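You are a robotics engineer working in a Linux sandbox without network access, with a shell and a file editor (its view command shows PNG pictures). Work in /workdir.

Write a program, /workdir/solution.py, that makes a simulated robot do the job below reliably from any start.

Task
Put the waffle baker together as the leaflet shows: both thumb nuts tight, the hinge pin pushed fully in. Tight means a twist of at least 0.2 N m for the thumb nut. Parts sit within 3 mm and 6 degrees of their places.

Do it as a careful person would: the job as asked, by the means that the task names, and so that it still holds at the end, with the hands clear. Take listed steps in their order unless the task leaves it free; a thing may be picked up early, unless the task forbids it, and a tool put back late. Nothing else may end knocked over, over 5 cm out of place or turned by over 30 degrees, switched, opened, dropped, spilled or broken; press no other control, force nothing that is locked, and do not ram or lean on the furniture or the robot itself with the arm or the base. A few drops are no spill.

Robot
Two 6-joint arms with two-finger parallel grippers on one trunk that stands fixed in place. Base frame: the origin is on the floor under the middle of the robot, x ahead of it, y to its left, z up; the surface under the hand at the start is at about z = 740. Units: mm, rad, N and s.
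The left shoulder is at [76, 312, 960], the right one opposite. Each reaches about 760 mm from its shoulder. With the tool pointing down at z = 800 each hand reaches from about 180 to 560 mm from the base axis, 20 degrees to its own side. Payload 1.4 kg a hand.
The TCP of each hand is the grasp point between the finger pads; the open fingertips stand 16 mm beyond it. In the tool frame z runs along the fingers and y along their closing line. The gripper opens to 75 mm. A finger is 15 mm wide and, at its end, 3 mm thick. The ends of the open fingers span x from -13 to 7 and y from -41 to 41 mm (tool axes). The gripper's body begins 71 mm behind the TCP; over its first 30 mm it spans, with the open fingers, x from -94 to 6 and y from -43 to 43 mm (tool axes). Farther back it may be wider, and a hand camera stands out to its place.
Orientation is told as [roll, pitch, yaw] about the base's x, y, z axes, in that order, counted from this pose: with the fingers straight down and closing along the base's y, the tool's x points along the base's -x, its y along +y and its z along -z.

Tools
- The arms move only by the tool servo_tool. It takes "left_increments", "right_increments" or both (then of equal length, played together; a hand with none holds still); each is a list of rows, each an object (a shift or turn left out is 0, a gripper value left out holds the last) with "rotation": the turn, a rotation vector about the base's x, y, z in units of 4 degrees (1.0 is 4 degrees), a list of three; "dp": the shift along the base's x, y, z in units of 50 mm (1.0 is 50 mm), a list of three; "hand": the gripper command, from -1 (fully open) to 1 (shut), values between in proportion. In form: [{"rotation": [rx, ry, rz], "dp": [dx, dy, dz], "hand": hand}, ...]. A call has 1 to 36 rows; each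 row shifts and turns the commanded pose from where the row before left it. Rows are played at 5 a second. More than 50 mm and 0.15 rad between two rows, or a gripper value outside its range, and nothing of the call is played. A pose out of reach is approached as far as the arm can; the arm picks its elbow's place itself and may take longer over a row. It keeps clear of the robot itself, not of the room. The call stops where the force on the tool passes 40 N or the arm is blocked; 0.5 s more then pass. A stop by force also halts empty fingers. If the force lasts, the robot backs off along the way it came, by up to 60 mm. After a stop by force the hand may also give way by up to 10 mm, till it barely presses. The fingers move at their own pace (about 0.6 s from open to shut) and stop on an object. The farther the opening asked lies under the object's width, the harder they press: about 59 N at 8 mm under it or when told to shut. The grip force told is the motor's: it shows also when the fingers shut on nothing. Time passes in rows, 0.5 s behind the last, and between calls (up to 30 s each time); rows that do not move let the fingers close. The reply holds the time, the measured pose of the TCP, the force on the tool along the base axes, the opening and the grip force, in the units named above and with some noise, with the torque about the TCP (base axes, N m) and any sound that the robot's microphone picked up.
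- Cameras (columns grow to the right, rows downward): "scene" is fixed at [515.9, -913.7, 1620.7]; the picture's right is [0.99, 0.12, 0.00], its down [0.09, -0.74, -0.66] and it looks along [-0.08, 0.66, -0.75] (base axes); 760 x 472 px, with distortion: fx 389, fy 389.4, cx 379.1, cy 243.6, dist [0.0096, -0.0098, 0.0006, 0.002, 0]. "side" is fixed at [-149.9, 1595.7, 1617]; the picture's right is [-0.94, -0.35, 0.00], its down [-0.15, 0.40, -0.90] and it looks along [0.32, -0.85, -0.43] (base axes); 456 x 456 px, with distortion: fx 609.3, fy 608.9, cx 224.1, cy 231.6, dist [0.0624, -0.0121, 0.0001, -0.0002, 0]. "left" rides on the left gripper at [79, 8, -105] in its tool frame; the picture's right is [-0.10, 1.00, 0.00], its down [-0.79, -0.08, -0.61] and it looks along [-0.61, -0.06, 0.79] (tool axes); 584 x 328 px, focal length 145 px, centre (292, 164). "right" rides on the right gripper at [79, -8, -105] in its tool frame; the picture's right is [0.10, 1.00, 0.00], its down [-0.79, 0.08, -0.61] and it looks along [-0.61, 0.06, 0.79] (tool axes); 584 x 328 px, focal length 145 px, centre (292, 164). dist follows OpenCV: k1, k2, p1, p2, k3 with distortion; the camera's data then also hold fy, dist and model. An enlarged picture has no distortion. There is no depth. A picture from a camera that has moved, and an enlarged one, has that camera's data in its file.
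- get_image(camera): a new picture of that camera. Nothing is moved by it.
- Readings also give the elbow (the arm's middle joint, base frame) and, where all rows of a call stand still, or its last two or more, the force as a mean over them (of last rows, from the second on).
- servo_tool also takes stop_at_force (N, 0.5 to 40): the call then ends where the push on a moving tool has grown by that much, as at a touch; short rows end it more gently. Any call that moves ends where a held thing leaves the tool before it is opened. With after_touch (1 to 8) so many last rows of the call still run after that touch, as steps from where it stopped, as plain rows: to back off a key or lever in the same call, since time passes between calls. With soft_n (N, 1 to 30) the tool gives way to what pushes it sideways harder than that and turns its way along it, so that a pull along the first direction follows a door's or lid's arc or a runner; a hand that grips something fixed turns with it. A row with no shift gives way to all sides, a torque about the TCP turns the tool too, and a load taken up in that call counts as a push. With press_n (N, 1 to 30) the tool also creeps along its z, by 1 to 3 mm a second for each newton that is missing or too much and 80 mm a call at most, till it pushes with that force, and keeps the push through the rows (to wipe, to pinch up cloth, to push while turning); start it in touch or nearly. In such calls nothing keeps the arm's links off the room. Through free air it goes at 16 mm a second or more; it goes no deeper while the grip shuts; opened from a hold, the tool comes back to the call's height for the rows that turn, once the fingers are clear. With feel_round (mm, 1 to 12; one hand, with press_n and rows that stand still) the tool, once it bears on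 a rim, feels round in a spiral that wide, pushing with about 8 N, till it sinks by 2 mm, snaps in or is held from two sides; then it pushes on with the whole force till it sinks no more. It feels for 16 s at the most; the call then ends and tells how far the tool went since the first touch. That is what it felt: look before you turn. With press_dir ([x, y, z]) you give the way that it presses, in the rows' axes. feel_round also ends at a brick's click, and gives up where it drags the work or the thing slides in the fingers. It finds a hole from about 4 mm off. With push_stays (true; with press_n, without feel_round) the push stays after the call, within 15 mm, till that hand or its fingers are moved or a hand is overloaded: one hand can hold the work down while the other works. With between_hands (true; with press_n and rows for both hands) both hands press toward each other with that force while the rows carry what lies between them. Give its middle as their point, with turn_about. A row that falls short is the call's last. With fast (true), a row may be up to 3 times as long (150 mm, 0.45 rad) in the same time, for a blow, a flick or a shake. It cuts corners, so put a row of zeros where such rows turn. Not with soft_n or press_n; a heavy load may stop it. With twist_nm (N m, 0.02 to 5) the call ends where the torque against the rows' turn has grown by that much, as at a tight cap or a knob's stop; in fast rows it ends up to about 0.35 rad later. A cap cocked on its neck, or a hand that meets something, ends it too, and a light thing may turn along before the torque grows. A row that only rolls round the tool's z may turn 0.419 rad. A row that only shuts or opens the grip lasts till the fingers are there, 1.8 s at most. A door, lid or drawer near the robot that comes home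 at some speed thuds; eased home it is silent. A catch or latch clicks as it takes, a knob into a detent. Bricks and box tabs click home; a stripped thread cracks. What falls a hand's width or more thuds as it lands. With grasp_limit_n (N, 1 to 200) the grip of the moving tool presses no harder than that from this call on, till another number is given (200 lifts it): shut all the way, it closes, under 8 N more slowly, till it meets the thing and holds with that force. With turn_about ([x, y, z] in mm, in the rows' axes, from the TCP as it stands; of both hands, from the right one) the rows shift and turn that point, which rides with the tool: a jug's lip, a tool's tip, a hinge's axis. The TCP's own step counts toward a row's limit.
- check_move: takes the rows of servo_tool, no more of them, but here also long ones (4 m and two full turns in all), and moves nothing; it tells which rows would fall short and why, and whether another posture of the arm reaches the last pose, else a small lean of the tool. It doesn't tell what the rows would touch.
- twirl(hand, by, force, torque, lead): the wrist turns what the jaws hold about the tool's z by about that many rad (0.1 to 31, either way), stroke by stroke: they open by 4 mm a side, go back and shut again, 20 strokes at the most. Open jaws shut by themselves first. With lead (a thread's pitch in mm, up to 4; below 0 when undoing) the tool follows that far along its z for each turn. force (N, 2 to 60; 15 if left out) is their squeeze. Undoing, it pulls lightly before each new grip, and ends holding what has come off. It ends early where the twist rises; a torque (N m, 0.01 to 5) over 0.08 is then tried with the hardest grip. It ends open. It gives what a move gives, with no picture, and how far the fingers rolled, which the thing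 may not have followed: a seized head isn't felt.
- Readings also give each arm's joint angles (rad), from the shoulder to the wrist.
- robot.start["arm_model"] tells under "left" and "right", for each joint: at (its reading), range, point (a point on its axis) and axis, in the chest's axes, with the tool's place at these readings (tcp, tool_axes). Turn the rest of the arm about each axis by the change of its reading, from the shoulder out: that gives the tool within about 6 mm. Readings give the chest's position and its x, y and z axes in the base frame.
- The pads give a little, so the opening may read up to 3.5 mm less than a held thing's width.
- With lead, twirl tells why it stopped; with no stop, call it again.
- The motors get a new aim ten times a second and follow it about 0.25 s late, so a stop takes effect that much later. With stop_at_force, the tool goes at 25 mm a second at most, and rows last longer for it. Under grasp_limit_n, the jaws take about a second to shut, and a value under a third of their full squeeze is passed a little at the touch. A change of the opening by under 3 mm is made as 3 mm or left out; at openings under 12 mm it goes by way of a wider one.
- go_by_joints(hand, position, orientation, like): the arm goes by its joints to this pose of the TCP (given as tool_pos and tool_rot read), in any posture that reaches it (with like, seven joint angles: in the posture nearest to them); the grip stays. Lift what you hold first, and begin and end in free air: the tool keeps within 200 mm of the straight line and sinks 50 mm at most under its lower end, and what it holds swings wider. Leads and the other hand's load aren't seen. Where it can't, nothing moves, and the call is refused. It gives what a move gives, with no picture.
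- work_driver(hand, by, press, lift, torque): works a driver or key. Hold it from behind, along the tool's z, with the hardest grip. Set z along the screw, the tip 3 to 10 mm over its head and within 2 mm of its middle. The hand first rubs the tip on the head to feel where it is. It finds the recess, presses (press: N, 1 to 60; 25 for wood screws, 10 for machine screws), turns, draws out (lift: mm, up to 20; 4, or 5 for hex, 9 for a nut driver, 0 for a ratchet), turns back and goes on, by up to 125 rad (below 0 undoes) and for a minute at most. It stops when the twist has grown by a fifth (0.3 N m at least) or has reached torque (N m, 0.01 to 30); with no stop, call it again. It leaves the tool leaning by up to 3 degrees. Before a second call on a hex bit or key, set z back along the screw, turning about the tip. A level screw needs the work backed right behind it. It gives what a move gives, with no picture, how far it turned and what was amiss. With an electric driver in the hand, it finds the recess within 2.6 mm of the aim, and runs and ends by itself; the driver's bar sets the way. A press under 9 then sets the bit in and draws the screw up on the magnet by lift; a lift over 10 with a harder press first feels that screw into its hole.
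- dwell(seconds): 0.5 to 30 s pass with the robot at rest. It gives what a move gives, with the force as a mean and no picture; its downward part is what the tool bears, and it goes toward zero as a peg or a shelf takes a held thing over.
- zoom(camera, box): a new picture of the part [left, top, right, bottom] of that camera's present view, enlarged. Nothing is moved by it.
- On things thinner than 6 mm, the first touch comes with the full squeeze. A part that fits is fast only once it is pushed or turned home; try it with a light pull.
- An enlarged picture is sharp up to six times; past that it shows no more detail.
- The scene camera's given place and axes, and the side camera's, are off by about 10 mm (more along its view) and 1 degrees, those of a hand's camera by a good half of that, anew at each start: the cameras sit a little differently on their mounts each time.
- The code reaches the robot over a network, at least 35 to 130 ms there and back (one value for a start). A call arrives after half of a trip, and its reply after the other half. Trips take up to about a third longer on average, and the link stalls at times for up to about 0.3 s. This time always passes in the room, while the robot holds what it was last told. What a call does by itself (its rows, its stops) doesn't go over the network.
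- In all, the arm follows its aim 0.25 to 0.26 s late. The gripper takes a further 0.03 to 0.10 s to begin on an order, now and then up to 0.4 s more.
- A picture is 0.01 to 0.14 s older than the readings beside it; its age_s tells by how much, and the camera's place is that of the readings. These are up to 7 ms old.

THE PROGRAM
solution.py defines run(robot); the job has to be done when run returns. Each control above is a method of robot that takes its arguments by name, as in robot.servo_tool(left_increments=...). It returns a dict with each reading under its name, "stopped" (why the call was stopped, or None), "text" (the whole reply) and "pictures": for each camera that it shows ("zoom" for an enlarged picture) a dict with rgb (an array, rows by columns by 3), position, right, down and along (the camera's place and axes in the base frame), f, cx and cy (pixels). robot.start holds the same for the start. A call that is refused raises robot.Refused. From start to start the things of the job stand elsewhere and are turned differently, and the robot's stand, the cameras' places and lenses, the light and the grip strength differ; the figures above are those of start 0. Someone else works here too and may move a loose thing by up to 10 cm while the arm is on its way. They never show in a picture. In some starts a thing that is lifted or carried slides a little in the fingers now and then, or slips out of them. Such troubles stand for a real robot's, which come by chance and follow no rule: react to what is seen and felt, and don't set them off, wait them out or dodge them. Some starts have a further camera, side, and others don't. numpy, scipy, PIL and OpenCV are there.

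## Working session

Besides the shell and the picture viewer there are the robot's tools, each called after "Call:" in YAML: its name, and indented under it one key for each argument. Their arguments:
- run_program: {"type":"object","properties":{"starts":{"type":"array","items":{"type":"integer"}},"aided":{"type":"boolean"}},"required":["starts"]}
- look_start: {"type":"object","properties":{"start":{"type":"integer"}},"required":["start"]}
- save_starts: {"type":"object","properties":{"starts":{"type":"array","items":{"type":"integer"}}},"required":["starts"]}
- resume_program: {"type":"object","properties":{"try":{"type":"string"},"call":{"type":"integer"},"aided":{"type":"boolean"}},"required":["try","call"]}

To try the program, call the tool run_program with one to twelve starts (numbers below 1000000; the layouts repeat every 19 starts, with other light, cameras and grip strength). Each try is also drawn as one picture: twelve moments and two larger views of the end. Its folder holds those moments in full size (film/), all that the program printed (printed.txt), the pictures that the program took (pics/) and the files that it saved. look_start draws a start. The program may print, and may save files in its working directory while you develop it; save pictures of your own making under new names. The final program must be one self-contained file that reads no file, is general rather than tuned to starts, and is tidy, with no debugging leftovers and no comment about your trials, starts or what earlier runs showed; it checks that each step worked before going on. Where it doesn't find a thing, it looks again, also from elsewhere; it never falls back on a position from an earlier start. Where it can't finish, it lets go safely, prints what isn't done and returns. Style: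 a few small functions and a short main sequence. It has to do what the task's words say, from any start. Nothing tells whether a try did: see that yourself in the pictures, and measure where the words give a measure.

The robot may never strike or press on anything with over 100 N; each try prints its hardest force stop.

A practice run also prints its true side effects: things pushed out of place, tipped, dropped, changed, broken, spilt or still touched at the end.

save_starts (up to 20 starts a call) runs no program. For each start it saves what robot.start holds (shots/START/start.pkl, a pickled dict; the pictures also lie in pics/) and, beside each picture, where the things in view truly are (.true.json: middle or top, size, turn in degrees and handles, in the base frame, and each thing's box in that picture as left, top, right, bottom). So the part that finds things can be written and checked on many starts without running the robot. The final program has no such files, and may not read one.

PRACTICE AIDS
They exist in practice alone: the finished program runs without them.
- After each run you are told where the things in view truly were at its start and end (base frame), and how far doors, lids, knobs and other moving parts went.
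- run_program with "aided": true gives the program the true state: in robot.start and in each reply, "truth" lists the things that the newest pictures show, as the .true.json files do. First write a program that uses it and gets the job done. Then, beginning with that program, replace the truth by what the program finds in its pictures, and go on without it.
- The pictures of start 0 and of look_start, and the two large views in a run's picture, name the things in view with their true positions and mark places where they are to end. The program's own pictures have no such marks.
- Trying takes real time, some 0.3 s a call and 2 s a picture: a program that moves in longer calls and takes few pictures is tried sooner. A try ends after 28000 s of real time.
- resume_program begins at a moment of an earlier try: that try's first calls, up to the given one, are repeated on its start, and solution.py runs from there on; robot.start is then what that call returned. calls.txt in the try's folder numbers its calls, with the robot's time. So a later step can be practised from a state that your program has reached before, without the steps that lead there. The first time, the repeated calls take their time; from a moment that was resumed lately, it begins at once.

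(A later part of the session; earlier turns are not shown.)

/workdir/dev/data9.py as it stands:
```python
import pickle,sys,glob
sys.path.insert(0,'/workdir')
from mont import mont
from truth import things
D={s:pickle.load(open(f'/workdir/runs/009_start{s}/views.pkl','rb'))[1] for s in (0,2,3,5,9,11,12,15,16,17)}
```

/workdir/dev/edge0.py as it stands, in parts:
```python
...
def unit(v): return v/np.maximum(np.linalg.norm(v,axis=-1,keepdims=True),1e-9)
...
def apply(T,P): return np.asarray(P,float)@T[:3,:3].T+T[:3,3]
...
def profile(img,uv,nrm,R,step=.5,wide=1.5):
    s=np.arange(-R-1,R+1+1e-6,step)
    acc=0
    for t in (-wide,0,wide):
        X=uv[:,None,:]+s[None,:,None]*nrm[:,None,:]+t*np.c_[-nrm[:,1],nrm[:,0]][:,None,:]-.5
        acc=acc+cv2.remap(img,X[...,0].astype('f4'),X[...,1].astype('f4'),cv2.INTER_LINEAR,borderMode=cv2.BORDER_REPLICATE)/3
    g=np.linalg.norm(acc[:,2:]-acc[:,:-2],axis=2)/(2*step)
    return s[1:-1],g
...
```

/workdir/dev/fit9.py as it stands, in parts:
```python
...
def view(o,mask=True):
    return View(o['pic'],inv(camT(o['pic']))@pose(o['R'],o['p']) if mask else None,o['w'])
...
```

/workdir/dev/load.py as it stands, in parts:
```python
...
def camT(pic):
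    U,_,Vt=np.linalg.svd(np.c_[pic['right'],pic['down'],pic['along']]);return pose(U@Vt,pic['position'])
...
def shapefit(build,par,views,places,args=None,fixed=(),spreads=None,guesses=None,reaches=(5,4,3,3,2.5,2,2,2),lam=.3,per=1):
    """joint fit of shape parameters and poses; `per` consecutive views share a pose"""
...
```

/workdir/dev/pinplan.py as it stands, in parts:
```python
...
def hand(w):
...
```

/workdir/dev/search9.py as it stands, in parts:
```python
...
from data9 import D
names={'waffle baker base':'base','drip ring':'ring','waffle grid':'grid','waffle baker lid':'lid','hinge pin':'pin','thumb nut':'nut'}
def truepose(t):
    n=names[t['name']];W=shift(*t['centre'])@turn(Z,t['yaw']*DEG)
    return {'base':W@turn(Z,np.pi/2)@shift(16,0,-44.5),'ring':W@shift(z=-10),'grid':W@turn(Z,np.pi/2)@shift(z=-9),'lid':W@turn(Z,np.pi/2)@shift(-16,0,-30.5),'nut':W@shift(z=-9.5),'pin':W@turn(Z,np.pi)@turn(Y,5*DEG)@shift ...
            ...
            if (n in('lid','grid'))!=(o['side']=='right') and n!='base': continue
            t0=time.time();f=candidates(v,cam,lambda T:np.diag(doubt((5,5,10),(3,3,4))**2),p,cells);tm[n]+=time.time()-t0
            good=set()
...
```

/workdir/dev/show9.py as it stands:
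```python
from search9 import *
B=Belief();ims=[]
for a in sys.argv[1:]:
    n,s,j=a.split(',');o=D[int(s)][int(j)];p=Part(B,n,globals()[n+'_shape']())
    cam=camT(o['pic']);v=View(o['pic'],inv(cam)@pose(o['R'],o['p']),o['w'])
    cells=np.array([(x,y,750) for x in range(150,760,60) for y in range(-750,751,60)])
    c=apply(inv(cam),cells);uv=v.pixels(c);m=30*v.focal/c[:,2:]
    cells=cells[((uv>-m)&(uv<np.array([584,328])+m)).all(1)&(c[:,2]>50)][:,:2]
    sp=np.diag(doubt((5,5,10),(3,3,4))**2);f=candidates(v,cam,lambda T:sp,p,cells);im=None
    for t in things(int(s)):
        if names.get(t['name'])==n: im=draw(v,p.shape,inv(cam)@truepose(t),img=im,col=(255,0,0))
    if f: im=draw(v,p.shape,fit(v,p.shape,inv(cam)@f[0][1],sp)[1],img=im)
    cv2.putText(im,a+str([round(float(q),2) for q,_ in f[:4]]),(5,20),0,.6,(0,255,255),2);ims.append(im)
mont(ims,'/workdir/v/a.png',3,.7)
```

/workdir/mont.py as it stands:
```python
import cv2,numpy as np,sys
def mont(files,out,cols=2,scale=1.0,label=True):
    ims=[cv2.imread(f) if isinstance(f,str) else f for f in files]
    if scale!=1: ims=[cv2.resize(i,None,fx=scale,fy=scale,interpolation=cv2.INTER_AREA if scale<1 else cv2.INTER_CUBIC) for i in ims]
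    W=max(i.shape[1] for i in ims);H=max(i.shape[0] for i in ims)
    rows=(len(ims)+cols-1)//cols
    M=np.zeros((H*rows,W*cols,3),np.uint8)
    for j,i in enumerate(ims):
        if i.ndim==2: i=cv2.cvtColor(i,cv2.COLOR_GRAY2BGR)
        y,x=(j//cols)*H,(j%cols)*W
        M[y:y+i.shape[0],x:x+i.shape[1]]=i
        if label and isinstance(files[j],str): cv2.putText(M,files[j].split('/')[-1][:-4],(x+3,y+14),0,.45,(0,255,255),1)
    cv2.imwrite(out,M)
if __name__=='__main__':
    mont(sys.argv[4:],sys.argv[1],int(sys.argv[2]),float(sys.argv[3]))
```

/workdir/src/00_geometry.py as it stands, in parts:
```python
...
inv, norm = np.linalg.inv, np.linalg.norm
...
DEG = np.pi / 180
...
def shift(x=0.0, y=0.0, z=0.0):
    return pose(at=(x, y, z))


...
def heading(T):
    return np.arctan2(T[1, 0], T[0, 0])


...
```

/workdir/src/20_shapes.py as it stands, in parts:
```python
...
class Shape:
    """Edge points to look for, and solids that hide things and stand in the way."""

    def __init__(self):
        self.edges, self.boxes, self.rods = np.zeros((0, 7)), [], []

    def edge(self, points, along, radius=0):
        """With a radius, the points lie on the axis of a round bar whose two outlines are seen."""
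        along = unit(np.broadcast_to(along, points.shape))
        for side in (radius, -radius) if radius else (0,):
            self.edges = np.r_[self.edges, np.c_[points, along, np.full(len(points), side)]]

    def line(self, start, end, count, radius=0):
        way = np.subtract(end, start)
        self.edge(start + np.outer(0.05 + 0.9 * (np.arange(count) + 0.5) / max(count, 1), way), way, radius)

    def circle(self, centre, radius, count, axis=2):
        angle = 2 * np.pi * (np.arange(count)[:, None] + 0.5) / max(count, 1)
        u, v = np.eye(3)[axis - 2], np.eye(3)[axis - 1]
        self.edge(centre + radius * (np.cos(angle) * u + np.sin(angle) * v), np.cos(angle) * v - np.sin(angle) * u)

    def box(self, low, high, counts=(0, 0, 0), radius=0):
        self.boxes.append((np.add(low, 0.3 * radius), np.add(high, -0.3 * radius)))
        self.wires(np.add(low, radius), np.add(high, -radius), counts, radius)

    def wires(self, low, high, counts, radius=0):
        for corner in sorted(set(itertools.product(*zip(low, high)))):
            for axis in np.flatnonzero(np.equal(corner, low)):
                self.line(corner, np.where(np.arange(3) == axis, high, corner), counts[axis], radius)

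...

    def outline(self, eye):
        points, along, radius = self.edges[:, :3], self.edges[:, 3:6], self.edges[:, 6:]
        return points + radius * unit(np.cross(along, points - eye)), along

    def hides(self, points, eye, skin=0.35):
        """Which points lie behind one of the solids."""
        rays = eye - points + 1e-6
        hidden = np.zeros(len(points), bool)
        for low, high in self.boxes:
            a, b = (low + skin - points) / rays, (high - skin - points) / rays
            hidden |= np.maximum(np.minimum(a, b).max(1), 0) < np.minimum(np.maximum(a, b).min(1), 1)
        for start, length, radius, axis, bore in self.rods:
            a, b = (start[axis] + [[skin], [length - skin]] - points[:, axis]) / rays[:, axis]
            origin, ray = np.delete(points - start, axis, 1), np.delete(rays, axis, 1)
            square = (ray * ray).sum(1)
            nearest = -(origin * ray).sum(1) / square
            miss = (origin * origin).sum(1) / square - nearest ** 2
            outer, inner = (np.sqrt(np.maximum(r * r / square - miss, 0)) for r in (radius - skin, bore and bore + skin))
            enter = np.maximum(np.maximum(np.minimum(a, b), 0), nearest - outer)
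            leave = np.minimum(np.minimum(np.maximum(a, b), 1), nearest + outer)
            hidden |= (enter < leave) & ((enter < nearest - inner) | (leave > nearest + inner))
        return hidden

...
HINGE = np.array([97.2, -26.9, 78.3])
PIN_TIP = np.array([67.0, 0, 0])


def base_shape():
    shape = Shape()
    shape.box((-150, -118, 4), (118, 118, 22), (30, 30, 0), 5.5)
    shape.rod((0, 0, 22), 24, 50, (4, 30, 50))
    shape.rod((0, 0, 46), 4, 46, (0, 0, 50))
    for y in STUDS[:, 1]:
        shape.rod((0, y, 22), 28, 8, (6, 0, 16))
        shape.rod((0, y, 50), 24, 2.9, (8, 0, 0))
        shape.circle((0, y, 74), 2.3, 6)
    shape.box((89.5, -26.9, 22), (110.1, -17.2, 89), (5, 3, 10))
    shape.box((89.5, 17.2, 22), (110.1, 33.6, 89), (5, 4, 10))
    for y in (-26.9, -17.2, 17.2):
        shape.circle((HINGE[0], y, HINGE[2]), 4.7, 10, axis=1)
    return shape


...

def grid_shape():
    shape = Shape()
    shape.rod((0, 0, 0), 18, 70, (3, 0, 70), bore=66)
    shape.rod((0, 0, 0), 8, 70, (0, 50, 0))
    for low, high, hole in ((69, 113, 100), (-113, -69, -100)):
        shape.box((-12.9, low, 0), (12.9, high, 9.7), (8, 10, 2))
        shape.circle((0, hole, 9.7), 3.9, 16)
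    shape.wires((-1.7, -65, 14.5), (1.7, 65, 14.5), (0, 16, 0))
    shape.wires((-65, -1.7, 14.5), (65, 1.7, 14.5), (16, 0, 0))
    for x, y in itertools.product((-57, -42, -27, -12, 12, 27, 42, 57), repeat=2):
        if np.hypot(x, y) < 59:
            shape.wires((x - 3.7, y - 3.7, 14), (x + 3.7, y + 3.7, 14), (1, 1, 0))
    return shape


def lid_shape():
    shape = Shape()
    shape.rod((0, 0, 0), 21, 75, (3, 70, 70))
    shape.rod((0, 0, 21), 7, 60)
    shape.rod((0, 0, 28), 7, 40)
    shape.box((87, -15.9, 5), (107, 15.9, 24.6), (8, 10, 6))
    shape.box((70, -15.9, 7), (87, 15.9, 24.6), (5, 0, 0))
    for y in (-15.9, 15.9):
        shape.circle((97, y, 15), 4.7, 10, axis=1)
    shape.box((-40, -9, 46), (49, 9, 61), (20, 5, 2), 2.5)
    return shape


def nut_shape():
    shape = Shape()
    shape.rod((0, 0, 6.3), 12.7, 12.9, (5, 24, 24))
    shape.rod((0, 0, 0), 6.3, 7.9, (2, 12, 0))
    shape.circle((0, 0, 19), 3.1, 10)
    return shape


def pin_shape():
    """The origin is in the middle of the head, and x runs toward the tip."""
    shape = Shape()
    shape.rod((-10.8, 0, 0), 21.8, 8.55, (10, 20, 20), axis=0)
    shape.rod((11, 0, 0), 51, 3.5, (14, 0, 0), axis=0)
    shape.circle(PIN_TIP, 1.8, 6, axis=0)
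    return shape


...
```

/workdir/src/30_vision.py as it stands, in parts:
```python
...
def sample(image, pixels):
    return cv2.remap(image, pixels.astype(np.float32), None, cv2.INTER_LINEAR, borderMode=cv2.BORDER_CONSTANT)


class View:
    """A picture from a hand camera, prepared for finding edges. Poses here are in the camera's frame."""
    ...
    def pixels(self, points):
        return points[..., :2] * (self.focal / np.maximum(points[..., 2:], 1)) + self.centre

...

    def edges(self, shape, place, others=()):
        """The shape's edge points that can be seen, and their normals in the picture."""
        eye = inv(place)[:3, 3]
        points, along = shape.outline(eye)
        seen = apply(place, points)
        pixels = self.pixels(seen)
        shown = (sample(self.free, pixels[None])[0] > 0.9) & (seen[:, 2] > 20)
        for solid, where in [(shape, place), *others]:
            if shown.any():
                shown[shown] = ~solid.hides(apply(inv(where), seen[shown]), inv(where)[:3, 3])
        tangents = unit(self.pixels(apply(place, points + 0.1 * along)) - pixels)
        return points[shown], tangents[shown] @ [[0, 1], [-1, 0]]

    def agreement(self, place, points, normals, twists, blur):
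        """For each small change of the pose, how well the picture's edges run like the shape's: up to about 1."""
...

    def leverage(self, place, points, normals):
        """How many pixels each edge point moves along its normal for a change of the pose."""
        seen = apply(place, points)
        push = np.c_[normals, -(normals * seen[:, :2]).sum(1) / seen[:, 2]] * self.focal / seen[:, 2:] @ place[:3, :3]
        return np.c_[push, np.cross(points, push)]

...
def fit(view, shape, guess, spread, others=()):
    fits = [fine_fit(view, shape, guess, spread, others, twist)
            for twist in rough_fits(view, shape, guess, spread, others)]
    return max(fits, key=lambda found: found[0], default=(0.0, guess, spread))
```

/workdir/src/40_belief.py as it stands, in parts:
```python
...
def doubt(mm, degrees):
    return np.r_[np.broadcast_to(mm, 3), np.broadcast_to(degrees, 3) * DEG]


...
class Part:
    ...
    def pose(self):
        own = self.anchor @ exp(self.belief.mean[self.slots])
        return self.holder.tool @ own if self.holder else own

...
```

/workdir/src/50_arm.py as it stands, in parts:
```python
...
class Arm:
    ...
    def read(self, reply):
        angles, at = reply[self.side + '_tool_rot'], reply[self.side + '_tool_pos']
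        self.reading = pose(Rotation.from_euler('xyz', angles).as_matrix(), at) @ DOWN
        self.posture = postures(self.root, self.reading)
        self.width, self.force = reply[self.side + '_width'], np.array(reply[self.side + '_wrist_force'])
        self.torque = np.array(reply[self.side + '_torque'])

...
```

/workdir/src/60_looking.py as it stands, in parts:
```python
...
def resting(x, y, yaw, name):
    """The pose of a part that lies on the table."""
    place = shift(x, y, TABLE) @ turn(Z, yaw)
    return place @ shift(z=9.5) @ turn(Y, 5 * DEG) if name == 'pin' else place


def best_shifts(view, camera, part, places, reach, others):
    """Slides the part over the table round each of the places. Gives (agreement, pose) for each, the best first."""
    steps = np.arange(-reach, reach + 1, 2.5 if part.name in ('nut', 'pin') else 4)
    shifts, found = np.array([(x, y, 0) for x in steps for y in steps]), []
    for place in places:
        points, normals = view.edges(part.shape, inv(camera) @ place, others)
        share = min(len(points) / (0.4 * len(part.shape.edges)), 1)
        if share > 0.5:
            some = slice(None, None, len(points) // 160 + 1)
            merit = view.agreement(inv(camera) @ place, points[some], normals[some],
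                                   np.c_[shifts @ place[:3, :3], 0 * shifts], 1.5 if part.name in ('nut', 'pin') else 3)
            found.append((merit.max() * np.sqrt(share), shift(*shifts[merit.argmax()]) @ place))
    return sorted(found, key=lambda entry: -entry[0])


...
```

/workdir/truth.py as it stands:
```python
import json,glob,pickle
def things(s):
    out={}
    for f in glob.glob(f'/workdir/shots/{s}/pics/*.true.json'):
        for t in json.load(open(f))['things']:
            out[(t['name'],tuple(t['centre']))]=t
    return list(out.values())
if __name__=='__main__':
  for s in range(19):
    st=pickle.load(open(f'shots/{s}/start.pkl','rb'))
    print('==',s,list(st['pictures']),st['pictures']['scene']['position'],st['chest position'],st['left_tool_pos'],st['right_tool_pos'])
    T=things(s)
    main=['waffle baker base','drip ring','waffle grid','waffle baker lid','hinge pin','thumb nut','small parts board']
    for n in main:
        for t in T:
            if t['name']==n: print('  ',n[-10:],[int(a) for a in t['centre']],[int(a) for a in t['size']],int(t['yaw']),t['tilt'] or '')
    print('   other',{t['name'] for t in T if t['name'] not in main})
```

View /workdir/v/a.png

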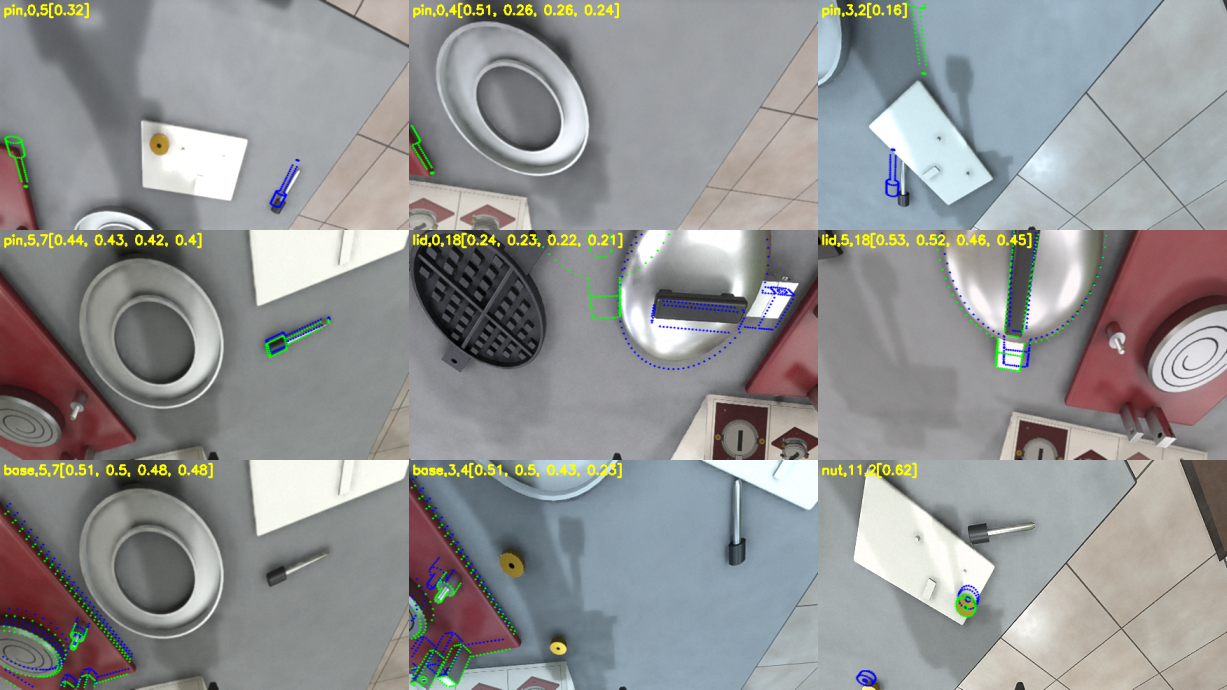

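```bash
cd /workdir && python3 - <<'EOF'
s=open('src/20_shapes.py').read()
s=s.replace('''    """Edge points to look for, and solids that hide things and stand in the way."""

    def __init__(self):
        self.edges, self.boxes, self.rods = np.zeros((0, 7)), [], []
''','''    """Edge points to look for, and solids that hide things and stand in the way.

    Its tint, a mix of red, green and blue, is stronger at the tinted points than at the plain ones.
    """

    def __init__(self, tint=None, tinted=None, plain=None):
        self.edges, self.boxes, self.rods = np.zeros((0, 7)), [], []
        self.tint, self.tinted, self.plain = tint, tinted, plain
''')
s=s.replace('''def base_shape():
    shape = Shape()''','''DARK, RED, GOLD = np.array([[-0.4, -0.3, -0.3], [1, -1, 0], [0, 1, -1]], np.float32)


def hoop(radius, z, count=12):
    angle = np.arange(count) * 2 * np.pi / count
    return np.c_[radius * np.cos(angle), radius * np.sin(angle), np.full(count, z)]


def base_shape():
    shape = Shape(RED, hoop(85, 22), hoop(35, 50))''').replace("PIN_TIP = np.array([67.0, 0, 0])\n\n\n","PIN_TIP = np.array([67.0, 0, 0])\n")
s=s.replace("def grid_shape():\n    shape = Shape()","def grid_shape():\n    shape = Shape(DARK, hoop(55, 12, 20), hoop(100, 0))")
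s=s.replace("def lid_shape():\n    shape = Shape()","def lid_shape():\n    shape = Shape(DARK, hoop(5, 56, 6), hoop(55, 28))")
s=s.replace("def nut_shape():\n    shape = Shape()","def nut_shape():\n    shape = Shape(GOLD, hoop(10, 11), hoop(25, 11))")
s=s.replace('''toward the tip."""
    shape = Shape()''','''toward the tip."""
    shape = Shape(DARK, hoop(5, 0, 6), hoop(21, 0))''')
open('src/20_shapes.py','w').write(s)
s=open('src/30_vision.py').read()
s=s.replace('''    def leverage(self''','''    def contrast(self, shape, place, shifts):
        """For each shift of the shape, how clearly its tint stands out: up to 0.5."""
        if shape.tint is None:
            return np.full(len(shifts), 0.5)
        tinted, plain = (sample(self.light, self.pixels(apply(place, points + shifts[:, None]))) @ shape.tint
                         for points in (shape.tinted, shape.plain))
        return np.clip(tinted.mean(1) - np.sort(plain)[:, -4], 0, 0.5)

    def leverage(self''').replace("borderMode=cv2.BORDER_CONSTANT","borderMode=cv2.BORDER_REPLICATE")
open('src/30_vision.py','w').write(s)
s=open('src/60_looking.py').read()
s=s[:s.index('def best_shifts')]+'''def slide(view, camera, part, places, reach):
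    """Slides the part over the table round each of the places. Gives where it matches best for each, the best first."""
    step, blur = (2.5, 1.5) if part.name in ('nut', 'pin') else (4, 3)
    shifts, found = np.array(list(itertools.product(*[np.arange(-reach, reach + 1, step)] * 2, [0]))), []
    for place in places:
        guess, own = inv(camera) @ place, shifts @ place[:3, :3]
        points, normals = view.edges(part.shape, guess)
        if len(points) > 0.3 * len(part.shape.edges):
            some = slice(None, None, len(points) // 160 + 1)
            merit = view.agreement(guess, points[some], normals[some], np.c_[own, 0 * own], blur)
            merit = merit + 0.6 * view.contrast(part.shape, guess, own)
            found.append((merit.max(), shift(*shifts[merit.argmax()]) @ place))
    return [place for _, place in sorted(found, key=lambda entry: -entry[0])]


def candidates(view, camera, part, cells):
    """Where in these cells of the table the part may lie: (quality, pose), the best first."""
    peaks, found = [], []
    for place in slide(view, camera, part, [resting(*cell, 0, part.name) for cell in cells], 30):
        if len(peaks) < 3 and all(norm(place[:2, 3] - peak) > 20 for peak in peaks):
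            peaks.append(place[:2, 3])
    for peak in peaks:
        yaws = np.arange(0, 360, 360 if part.name in ('nut', 'ring') else 6) * DEG
        for place in slide(view, camera, part, [resting(*peak, yaw, part.name) for yaw in yaws], 16)[:3]:
            quality, seen, _ = fit(view, part.shape, inv(camera) @ place, np.diag(doubt((5, 5, 10), 4) ** 2))
            if view.contrast(part.shape, seen, np.zeros((1, 3))) > 0.12:
                found.append((quality, resting(*place[:2, 3], heading(camera @ seen), part.name)))
    return sorted(found, key=lambda entry: -entry[0])
'''
open('src/60_looking.py','w').write(s)
for f in('dev/search9.py','dev/show9.py'):
    s=open(f).read().replace("lambda T:np.diag(doubt((5,5,10),(3,3,4))**2),","").replace("lambda T:sp,","");open(f,'w').write(s)
EOF
cd dev && export OMP_NUM_THREADS=1 OPENBLAS_NUM_THREADS=1 && (timeout 560 python3 search9.py 0 2 3 5 9 > /tmp/o1 2>&1 & timeout 560 python3 search9.py 11 12 15 16 17 > /tmp/o2 2>&1; wait; cat /tmp/o1 /tmp/o2 | sed 's/\.0,/,/g;s/\.0)/)/g')
```

```text
base 0.75s n 9 med 0.53 notfirst 0 
  worst true [(0.48, 0, 7, 0.8), (0.49, 5, 21, 0.8), (0.5, 0, 21, 0.8), (0.52, 2, 20, 0.8), (0.53, 3, 21, 0.7)] 
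  best false [(0.46, 2, 20), (0.41, 2, 7), (0.39, 9, 21), (0.39, 5, 21), (0.33, 0, 21)]
ring 0.16s n 7 med 0.51 notfirst 0 
  worst true [(0.47, 3, 5, 1), (0.48, 5, 7, 1), (0.51, 0, 4, 1), (0.51, 0, 6, 0.8), (0.51, 9, 7, 0.9)] 
  best false [(0.33, 9, 7), (0.25, 5, 7), (0.25, 2, 7), (0.16, 0, 7), (0.15, 3, 7)]
grid 0.56s n 10 med 0.56 notfirst 0 
  worst true [(0.48, 9, 16, 0.7), (0.52, 2, 17, 1), (0.54, 0, 18, 0.9), (0.55, 0, 16, 0.9), (0.56, 2, 16, 0.7)] 
  best false [(0.49, 9, 17), (0.49, 0, 18), (0.46, 0, 17), (0.43, 5, 16), (0.41, 5, 19)]
lid 0.56s n 10 med 0.375 notfirst 4 
  worst true [(0, 0, 18, 0.9), (0, 0, 20, 0.9), (0, 0, 21, 0.7), (0, 3, 21, 0.6), (0.33, 2, 17, 0.7)] 
  best false [(0.33, 2, 20), (0.33, 2, 16), (0.3, 9, 21), (0.29, 5, 17), (0.29, 3, 18)]
pin 0.38s n 12 med 0.425 notfirst 2 
  worst true [(0, 2, 5, 1), (0, 3, 4, 1), (0.36, 2, 2, 1), (0.37, 5, 6, 1), (0.42, 3, 2, 1)] 
  best false [(0.56, 9, 5), (0.49, 0, 4), (0.44, 2, 4), (0.43, 5, 7), (0.42, 3, 4)]
nut 0.12s n 19 med 0.57 notfirst 6 
  worst true [(0, 5, 5, 0.8), (0.48, 9, 7, 1), (0.49, 3, 4, 1), (0.51, 2, 4, 1), (0.53, 3, 6, 0.8)] 
  best false [(0.21, 0, 7)]
base 0.77s n 11 med 0.55 notfirst 0 
  worst true [(0.42, 15, 7, 0.8), (0.49, 17, 21, 0.8), (0.51, 11, 7, 0.8), (0.52, 11, 21, 0.8), (0.52, 16, 4, 0.6)] 
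  best false [(0.43, 11, 21), (0.36, 11, 7), (0.33, 16, 7), (0.33, 12, 7), (0.28, 12, 21)]
ring 0.17s n 11 med 0.54 notfirst 0 
  worst true [(0.38, 15, 4, 0.8), (0.46, 15, 6, 0.9), (0.48, 11, 5, 0.9), (0.48, 12, 6, 0.6), (0.52, 15, 7, 0.8)] 
  best false [(0.27, 16, 7), (0.24, 15, 7), (0.23, 16, 4), (0.23, 12, 7), (0.22, 17, 7)]
grid 0.53s n 11 med 0.58 notfirst 0 
  worst true [(0.49, 15, 19, 0.8), (0.54, 11, 19, 0.7), (0.54, 12, 18, 1), (0.54, 17, 16, 0.9), (0.57, 15, 16, 1)] 
  best false [(0.47, 12, 18), (0.44, 15, 16), (0.43, 17, 16), (0.43, 16, 18), (0.41, 12, 17)]
lid 0.55s n 14 med 0.46499999999999997 notfirst 2 
  worst true [(0, 15, 18, 1), (0.27, 11, 18, 0.7), (0.33, 12, 20, 0.6), (0.39, 12, 21, 0.9), (0.43, 12, 18, 1)] 
  best false [(0.44, 16, 21), (0.35, 15, 18), (0.34, 12, 20), (0.32, 16, 19), (0.28, 12, 18)]
pin 0.37s n 10 med 0.39 notfirst 5 
  worst true [(0, 11, 2, 1), (0, 11, 5, 1), (0, 15, 4, 1), (0, 17, 4, 0.8), (0.36, 17, 2, 1)] 
  best false [(0.57, 16, 3), (0.49, 15, 4), (0.48, 17, 4), (0.47, 17, 3), (0.47, 12, 4)]
nut 0.12s n 21 med 0.56 notfirst 3 
  worst true [(0.29, 11, 2, 1), (0.3, 17, 6, 0.8), (0.48, 15, 3, 1), (0.49, 11, 5, 1), (0.49, 16, 4, 1)] 
  best false []
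```

```bash
cd /workdir/dev && python3 show9.py pin,2,5 pin,3,4 pin,9,5 pin,11,2 pin,16,3 pin,15,4 lid,0,20 lid,15,18 lid,16,21
```

```text
(no output)
```

View /workdir/v/a.png

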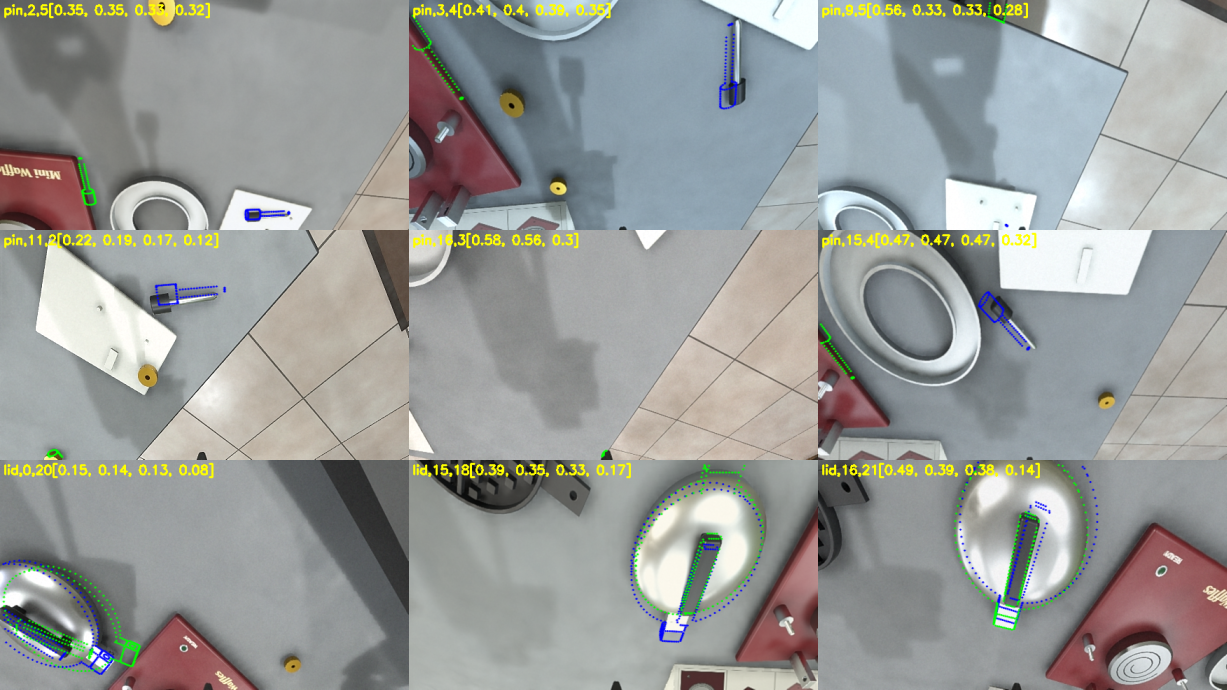

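```bash
cd /workdir/dev && cat > fit9l.py <<'EOF'
from search9 import *
def lid(p):
    s=Shape();g=type('o',(),p)
    s.rod((0,0,0),g.zr,g.r,(3,70,70));s.rod((0,0,21),7,60);s.rod((0,0,28),7,40)
    s.box((g.x0,-g.w,g.z0),(g.x1,g.w,g.z1),(8,10,6));s.box((70,-g.w2,7),(g.x0,g.w2,g.z2),(5,0,0))
    for y in(-g.w,g.w): s.circle((97,y,15),4.7,10,1)
    s.box((g.h0,-g.hw,g.hz0),(g.h1,g.hw,61),(20,5,2),g.hr)
    return s
par=dict(zr=21,r=75,x0=87,x1=107,w=15.9,w2=15.9,z0=5,z1=24.6,z2=24.6,h0=-40,h1=49,hw=9,hz0=46,hr=2.5)
V=[];P=[];G=[];S=[];Q=[]
for s in D:
    T=[truepose(t) for t in things(s) if t['name']=='waffle baker lid'][0]
    for j,o in enumerate(D[s]):
        if o['kind']!='scan': continue
        cam=camT(o['pic']);v=View(o['pic'],inv(cam)@pose(o['R'],o['p']),o['w']);g=inv(cam)@T
        if len(v.edges(lid(par),g)[0])<230: continue
        sp=np.diag(doubt(14,4)**2);q,X,C=fit(v,lid(par),g,sp);Q.append(q)
        if q>.33: V.append(v);P.append(X);G.append(g);S.append(sp)
print(np.array(Q))
par,P=shapefit(lid,par,V,P,fixed=('r',),spreads=S,guesses=G,reaches=(3,3,2.5,2,2,2))
ims=[]
for v,T in list(zip(V,P))[::2][:6]:
    c=v.pixels(apply(T,[16,0,25]));k=int(230*v.focal/T[2,3]);big=cv2.resize(cv2.getRectSubPix(v.rgb[:,:,::-1].copy(),(k,k),tuple(c)),(400,400),interpolation=cv2.INTER_CUBIC)
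    for p in (v.pixels(apply(T,v.edges(lid(par),T)[0]))-c)*400/k+199.5: cv2.circle(big,tuple(np.round(p*16).astype(int)),12,(0,255,0),-1,cv2.LINE_AA,4)
    ims.append(big)
mont(ims,'/workdir/v/a.png',3)
EOF
python3 fit9l.py
```

```text
[0.47 0.42 0.45 0.46 0.49 0.44 0.49 0.5 ]
{'zr': 21.28, 'r': 75.0, 'x0': 86.78, 'x1': 107.91, 'w': 16.05, 'w2': 16.09, 'z0': 6.24, 'z1': 24.46, 'z2': 24.21, 'h0': -40.33, 'h1': 49.18, 'hw': 9.45, 'hz0': 47.59, 'hr': 1.72} res 0.33 sd [0.21 0.32 0.31 0.09 0.14 0.67 0.36 0.46 0.24 0.25 0.05 0.28 0.13]
```

View /workdir/v/a.png

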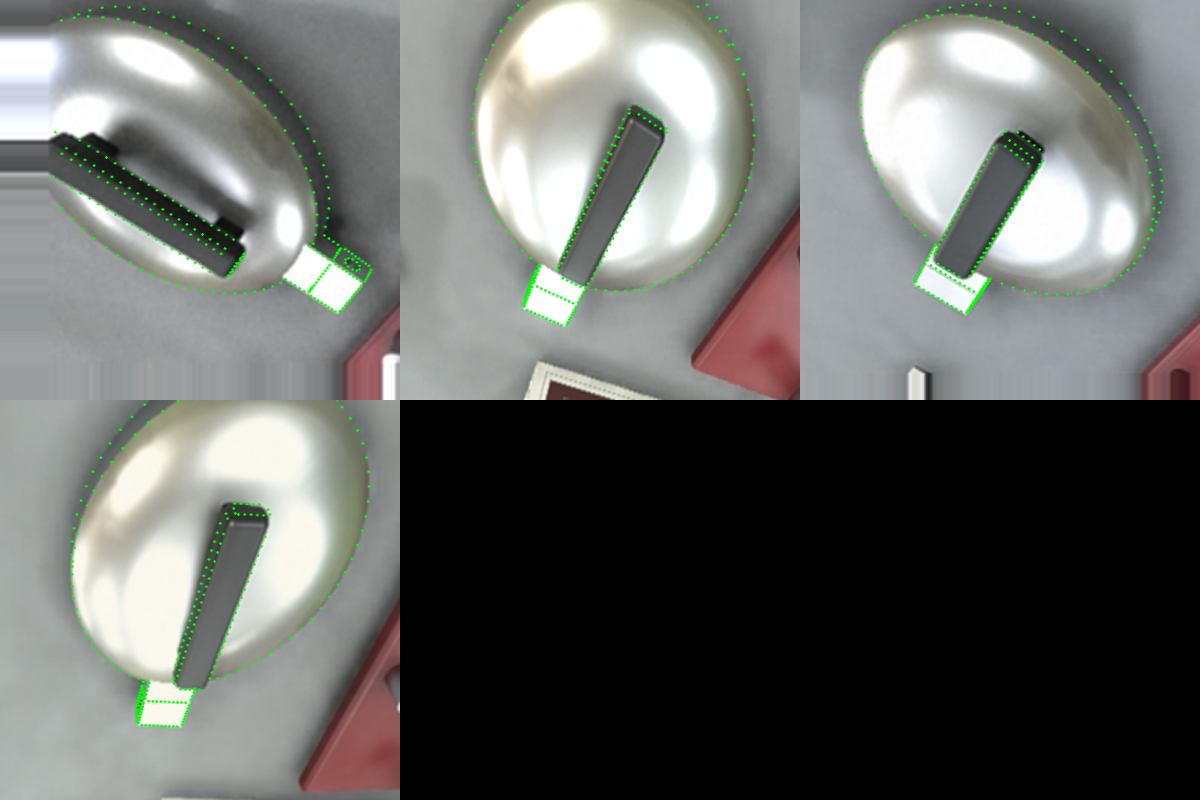

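```bash
cd /workdir/dev && python3 -c "
from load import *
s=Shape();s.box((-40,-9.4,47.6),(49,9.4,61),(1,0,0),1.7)
eye=np.array([0,60,300.]);P,a=s.outline(eye);print(np.c_[P,s.hides(P,eye)])
im=cv2.imread('/workdir/v/a.png')[90:330,500:700];cv2.imwrite('/workdir/v/b.png',cv2.resize(im,None,fx=2,fy=2))
"
```

```text
[[ 4.5  -6.06 48.86  1.  ]
 [ 4.5  -9.34 49.74  1.  ]
 [ 4.5  -6.06 58.84  1.  ]
 [ 4.5  -9.34 59.76  0.  ]
 [ 4.5   9.36 48.95  0.  ]
 [ 4.5   6.04 49.65  1.  ]
 [ 4.5   9.36 58.94  0.  ]
 [ 4.5   6.04 59.66  1.  ]]
```

View /workdir/v/b.png

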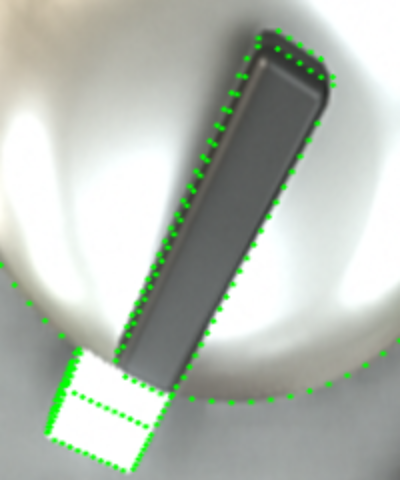

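```bash
cd /workdir && python3 - <<'EOF'
s=open('src/20_shapes.py').read()
s=s.replace("np.zeros((0, 7))","np.zeros((0, 10))")
a=s.index("    def edge(self");b=s.index("    def circle(self")
s=s[:a]+'''    def edge(self, points, along, radius=0, outward=(0, 0, 0)):
        """With a radius, the points lie on the axis of a round bar, or of a rounded corner that faces outward."""
        along, outward = (unit(np.broadcast_to(v, points.shape)) for v in (along, outward))
        for side in (radius, -radius) if radius else (0,):
            self.edges = np.r_[self.edges, np.c_[points, along, outward, np.full(len(points), side)]]

    def line(self, start, end, count, *rounding):
        way = np.subtract(end, start)
        self.edge(start + np.outer(0.05 + 0.9 * (np.arange(count) + 0.5) / max(count, 1), way), way, *rounding)

'''+s[b:]
s=s.replace('''                self.line(corner, np.where(np.arange(3) == axis, high, corner), counts[axis], radius)''','''                along = np.arange(3) == axis
                self.line(corner, np.where(along, high, corner), counts[axis],
                          radius, np.where(np.equal(corner, low), -1, 1) * ~along)''')
a=s.index("    def outline(self");b=s.index("    def hides(self")
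s=s[:a]+'''    def outline(self, eye):
        points, along, outward, radius = np.split(self.edges, (3, 6, 9), 1)
        aside = np.sign(radius) * unit(np.cross(along, points - eye))
        real = (aside * outward).sum(1) >= 0.7 * norm(outward, axis=1) * norm(aside, axis=1)
        return (points + abs(radius) * aside)[real], along[real]

'''+s[b:]
s=s.replace('''    shape.box((87, -15.9, 5), (107, 15.9, 24.6), (8, 10, 6))
    shape.box((70, -15.9, 7), (87, 15.9, 24.6), (5, 0, 0))''','''    shape.box((71, -15.9, 5.5), (107.3, 15.9, 24.6), (12, 10, 4))''').replace("shape.box((-40, -9, 46), (49, 9, 61), (20, 5, 2), 2.5)","shape.box((-40.3, -9.3, 47), (49.2, 9.3, 61), (24, 6, 3), 2)")
s=s.replace("[[-0.4, -0.3, -0.3], [1, -1, 0]","[[-1, 0, 0], [1, -1, 0]")
open('src/20_shapes.py','w').write(s)
s=open('src/30_vision.py').read()
s=s.replace("np.sort(plain)[:, -4]","np.sort(plain)[:, -3]")
s=s.replace('''    def edges(self, shape''','''    def shows(self, shape, place):
        """The share of the shape that lies in the picture and beside the hand."""
        seen = apply(place, shape.edges[:, :3])
        return np.mean(sample(self.free, self.pixels(seen)[None])[0] * (seen[:, 2] > 20))

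    def edges(self, shape''')
open('src/30_vision.py','w').write(s)
s=open('src/60_looking.py').read()
s=s[:s.index('def candidates')].replace("        if len(points) > 0.3 * len(part.shape.edges):","        if view.shows(part.shape, guess) > 0.6:")+'''def distinct(places, count):
    kept = []
    for place in places:
        if len(kept) < count and all(norm(apply(place, 40 * X) - apply(other, 40 * X)) > 20 for other in kept):
            kept.append(place)
    return kept


def candidates(view, camera, part, cells):
    """Where in these cells of the table the part may lie: (quality, pose), the best first."""
    yaws, found = np.arange(0, 360, 360 if part.name in ('nut', 'ring') else 6) * DEG, []
    for peak in distinct(slide(view, camera, part, [resting(*cell, 0, part.name) for cell in cells], 30), 4):
        for place in distinct(slide(view, camera, part, [resting(*peak[:2, 3], yaw, part.name) for yaw in yaws], 16), 2):
            quality, seen, _ = fit(view, part.shape, inv(camera) @ place, np.diag(doubt((5, 5, 10), 4) ** 2))
            whole = view.shows(part.shape, seen) > (0.95 if part.name in ('nut', 'pin') else 0.6)
            if whole and view.contrast(part.shape, seen, np.zeros((1, 3))) > 0.15:
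                found.append((quality, resting(*place[:2, 3], heading(camera @ seen), part.name)))
    return sorted(found, key=lambda entry: -entry[0])
'''
open('src/60_looking.py','w').write(s)
EOF
cd dev && export OMP_NUM_THREADS=1 OPENBLAS_NUM_THREADS=1 && (timeout 560 python3 search9.py 0 2 3 5 9 > /tmp/o1 2>&1 & timeout 560 python3 search9.py 11 12 15 16 17 > /tmp/o2 2>&1; wait; cat /tmp/o1 /tmp/o2 | sed 's/\.0,/,/g;s/\.0)/)/g' | grep -A2 -E '^(lid|pin|nut|Trace)')
```

```text
lid 0.61s n 10 med 0.445 notfirst 4 
  worst true [(0, 0, 20, 0.9), (0, 0, 21, 0.6), (0, 3, 21, 0.6), (0.36, 2, 17, 0.7), (0.44, 3, 19, 0.7)] 
  best false [(0.41, 2, 20), (0.4, 0, 20), (0.38, 2, 17), (0.3, 3, 20), (0.29, 9, 19)]
pin 0.48s n 12 med 0.435 notfirst 1 
  worst true [(0, 3, 3, 0.8), (0.34, 2, 2, 1), (0.36, 5, 6, 1), (0.41, 3, 2, 1), (0.42, 9, 6, 0.6)] 
  best false [(0.36, 5, 2), (0.34, 9, 7), (0.34, 2, 5), (0.33, 5, 7), (0.33, 0, 6)]
nut 0.16s n 19 med 0.57 notfirst 6 
  worst true [(0, 3, 6, 0.8), (0, 5, 5, 0.8), (0.48, 9, 7, 1), (0.49, 3, 4, 1), (0.51, 2, 4, 1)] 
  best false []
--
lid 0.60s n 14 med 0.485 notfirst 3 
  worst true [(0, 11, 18, 0.7), (0, 11, 21, 0.7), (0, 12, 20, 0.6), (0.37, 16, 18, 0.6), (0.39, 12, 21, 0.9)] 
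  best false [(0.51, 17, 21), (0.45, 15, 21), (0.41, 15, 18), (0.39, 16, 21), (0.37, 12, 18)]
pin 0.47s n 10 med 0.16 notfirst 5 
  worst true [(0, 12, 3, 1), (0, 12, 4, 1), (0, 15, 4, 1), (0, 17, 3, 0.8), (0, 17, 4, 0.8)] 
  best false [(0.38, 12, 4), (0.34, 16, 4), (0.34, 12, 3), (0.33, 12, 5), (0.32, 12, 6)]
nut 0.15s n 21 med 0.56 notfirst 5 
  worst true [(0, 11, 2, 1), (0, 15, 7, 0.7), (0, 17, 6, 0.8), (0.48, 15, 3, 1), (0.49, 11, 5, 1)] 
  best false []
```

```bash
cd /workdir/dev && python3 show9.py pin,12,3 pin,12,4 pin,15,4 pin,5,2 lid,17,21 lid,0,20
```

```text
(no output)
```

View /workdir/v/a.png

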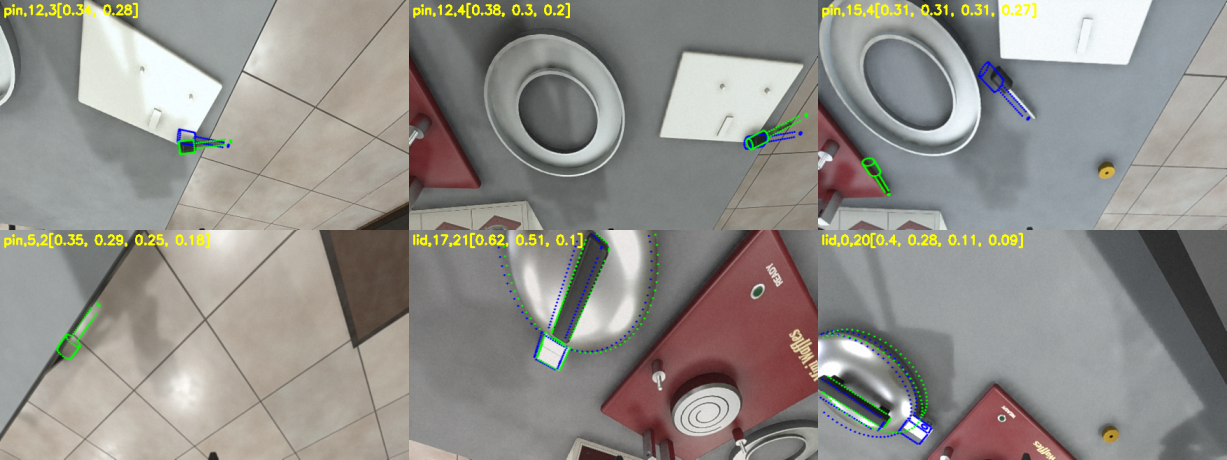

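```bash
cd /workdir/dev && cat > plate.py <<'EOF'
from load import *
lo,hi=np.array(eval(sys.argv[1])),np.array(eval(sys.argv[2]));ims=[]
for s,c in((0,'scene'),(11,'scene'),(12,'scene'),(15,'scene')):
    pic=pickle.load(open(f'/workdir/shots/{s}/start.pkl','rb'))['pictures'][c];C=inv(camT(pic))
    sg=-1 if s in(0,11) else 1
    pr=lambda P:(lambda q:q[:,:2]/q[:,2:]*pic['f']+[pic['cx'],pic['cy']])(apply(C,np.array(P)*[1,sg,1]))
    c0=pr([[60,300,850]])[0];k=int(420*pic['f']/apply(C,[60,300*sg,850])[2])
    im=cv2.resize(cv2.getRectSubPix(pic['rgb'][:,:,::-1].copy(),(k,k),tuple(c0-.5)),(300,300),interpolation=cv2.INTER_CUBIC);im=(255*(im/255)**.6).astype('u1')
    sh=Shape();sh.wires(lo,hi,(15,15,4))
    for p in (pr(sh.edges[:,:3])-c0)*300/k+150: cv2.circle(im,tuple(np.round(p).astype(int)),1,(0,0,255),-1)
    ims.append(im)
mont(ims,'/workdir/v/a.png',4)
EOF
python3 plate.py "(-50,200,853)" "(140,400,893)"
```

```text
(no output)
```

View /workdir/v/a.png

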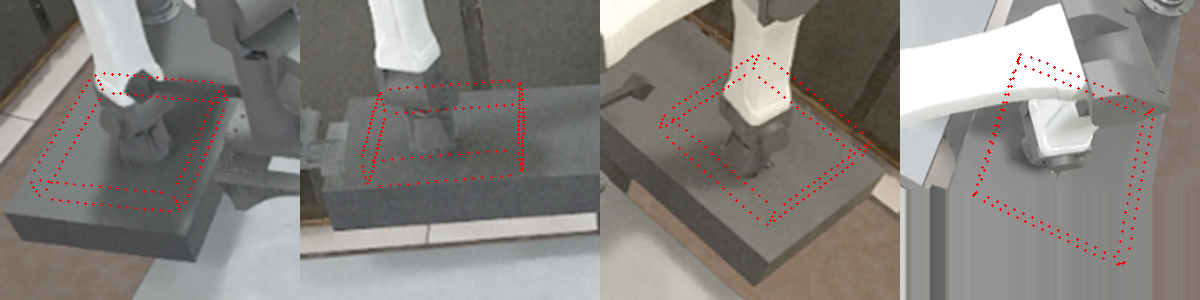

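```bash
cd /workdir/dev && python3 plate.py "(-60,0,820)" "(160,440,885)"
```

```text
(no output)
```

View /workdir/v/a.png

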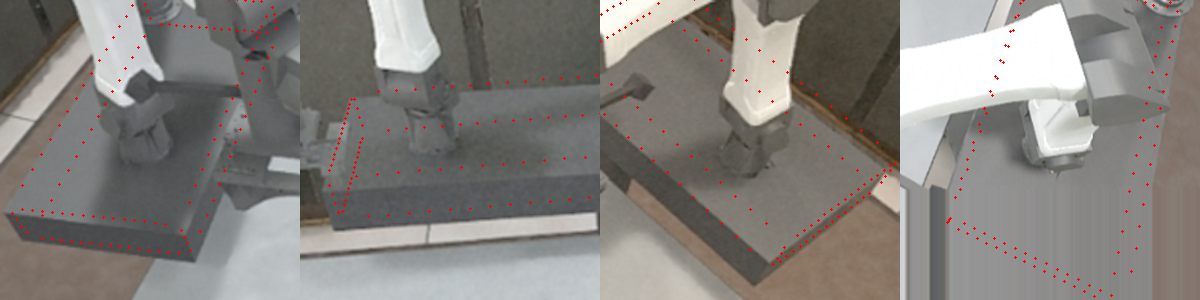

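```bash
cd /workdir/dev && python3 -c "
from load import *
from scipy.optimize import least_squares
obs={0:((187,233),(195,262)),11:((23,190),(33,229)),12:((170,262),(162,283)),15:((47,218),None)}
pics={s:pickle.load(open(f'/workdir/shots/{s}/start.pkl','rb'))['pictures']['scene'] for s in obs}
def res(x):
    r=[]
    for s,o in obs.items():
        pic=pics[s];C=inv(camT(pic));sg=-1 if s in(0,11) else 1
        pr=lambda P:(lambda q:q[:,:2]/q[:,2:]*pic['f']+[pic['cx'],pic['cy']])(apply(C,np.array(P)*[1,sg,1]))
        c0=pr([[60,300,850]])[0];k=int(420*pic['f']/apply(C,[60,300*sg,850])[2])
        for z,u in zip(x[2:],o):
            if u: r+=list((pr([[x[0],x[1],z]])[0]-c0)*300/k+150-u)
    return r
o=least_squares(res,[160,440,880,820]);print(o.x,o.fun)
"
```

```text
[170.51 444.69 868.8  809.86] [ 2.22  3.51  5.11  0.23  2.27  3.41  4.18  1.15 10.16 -6.28  3.23 -4.71 -6.32  0.53]
```

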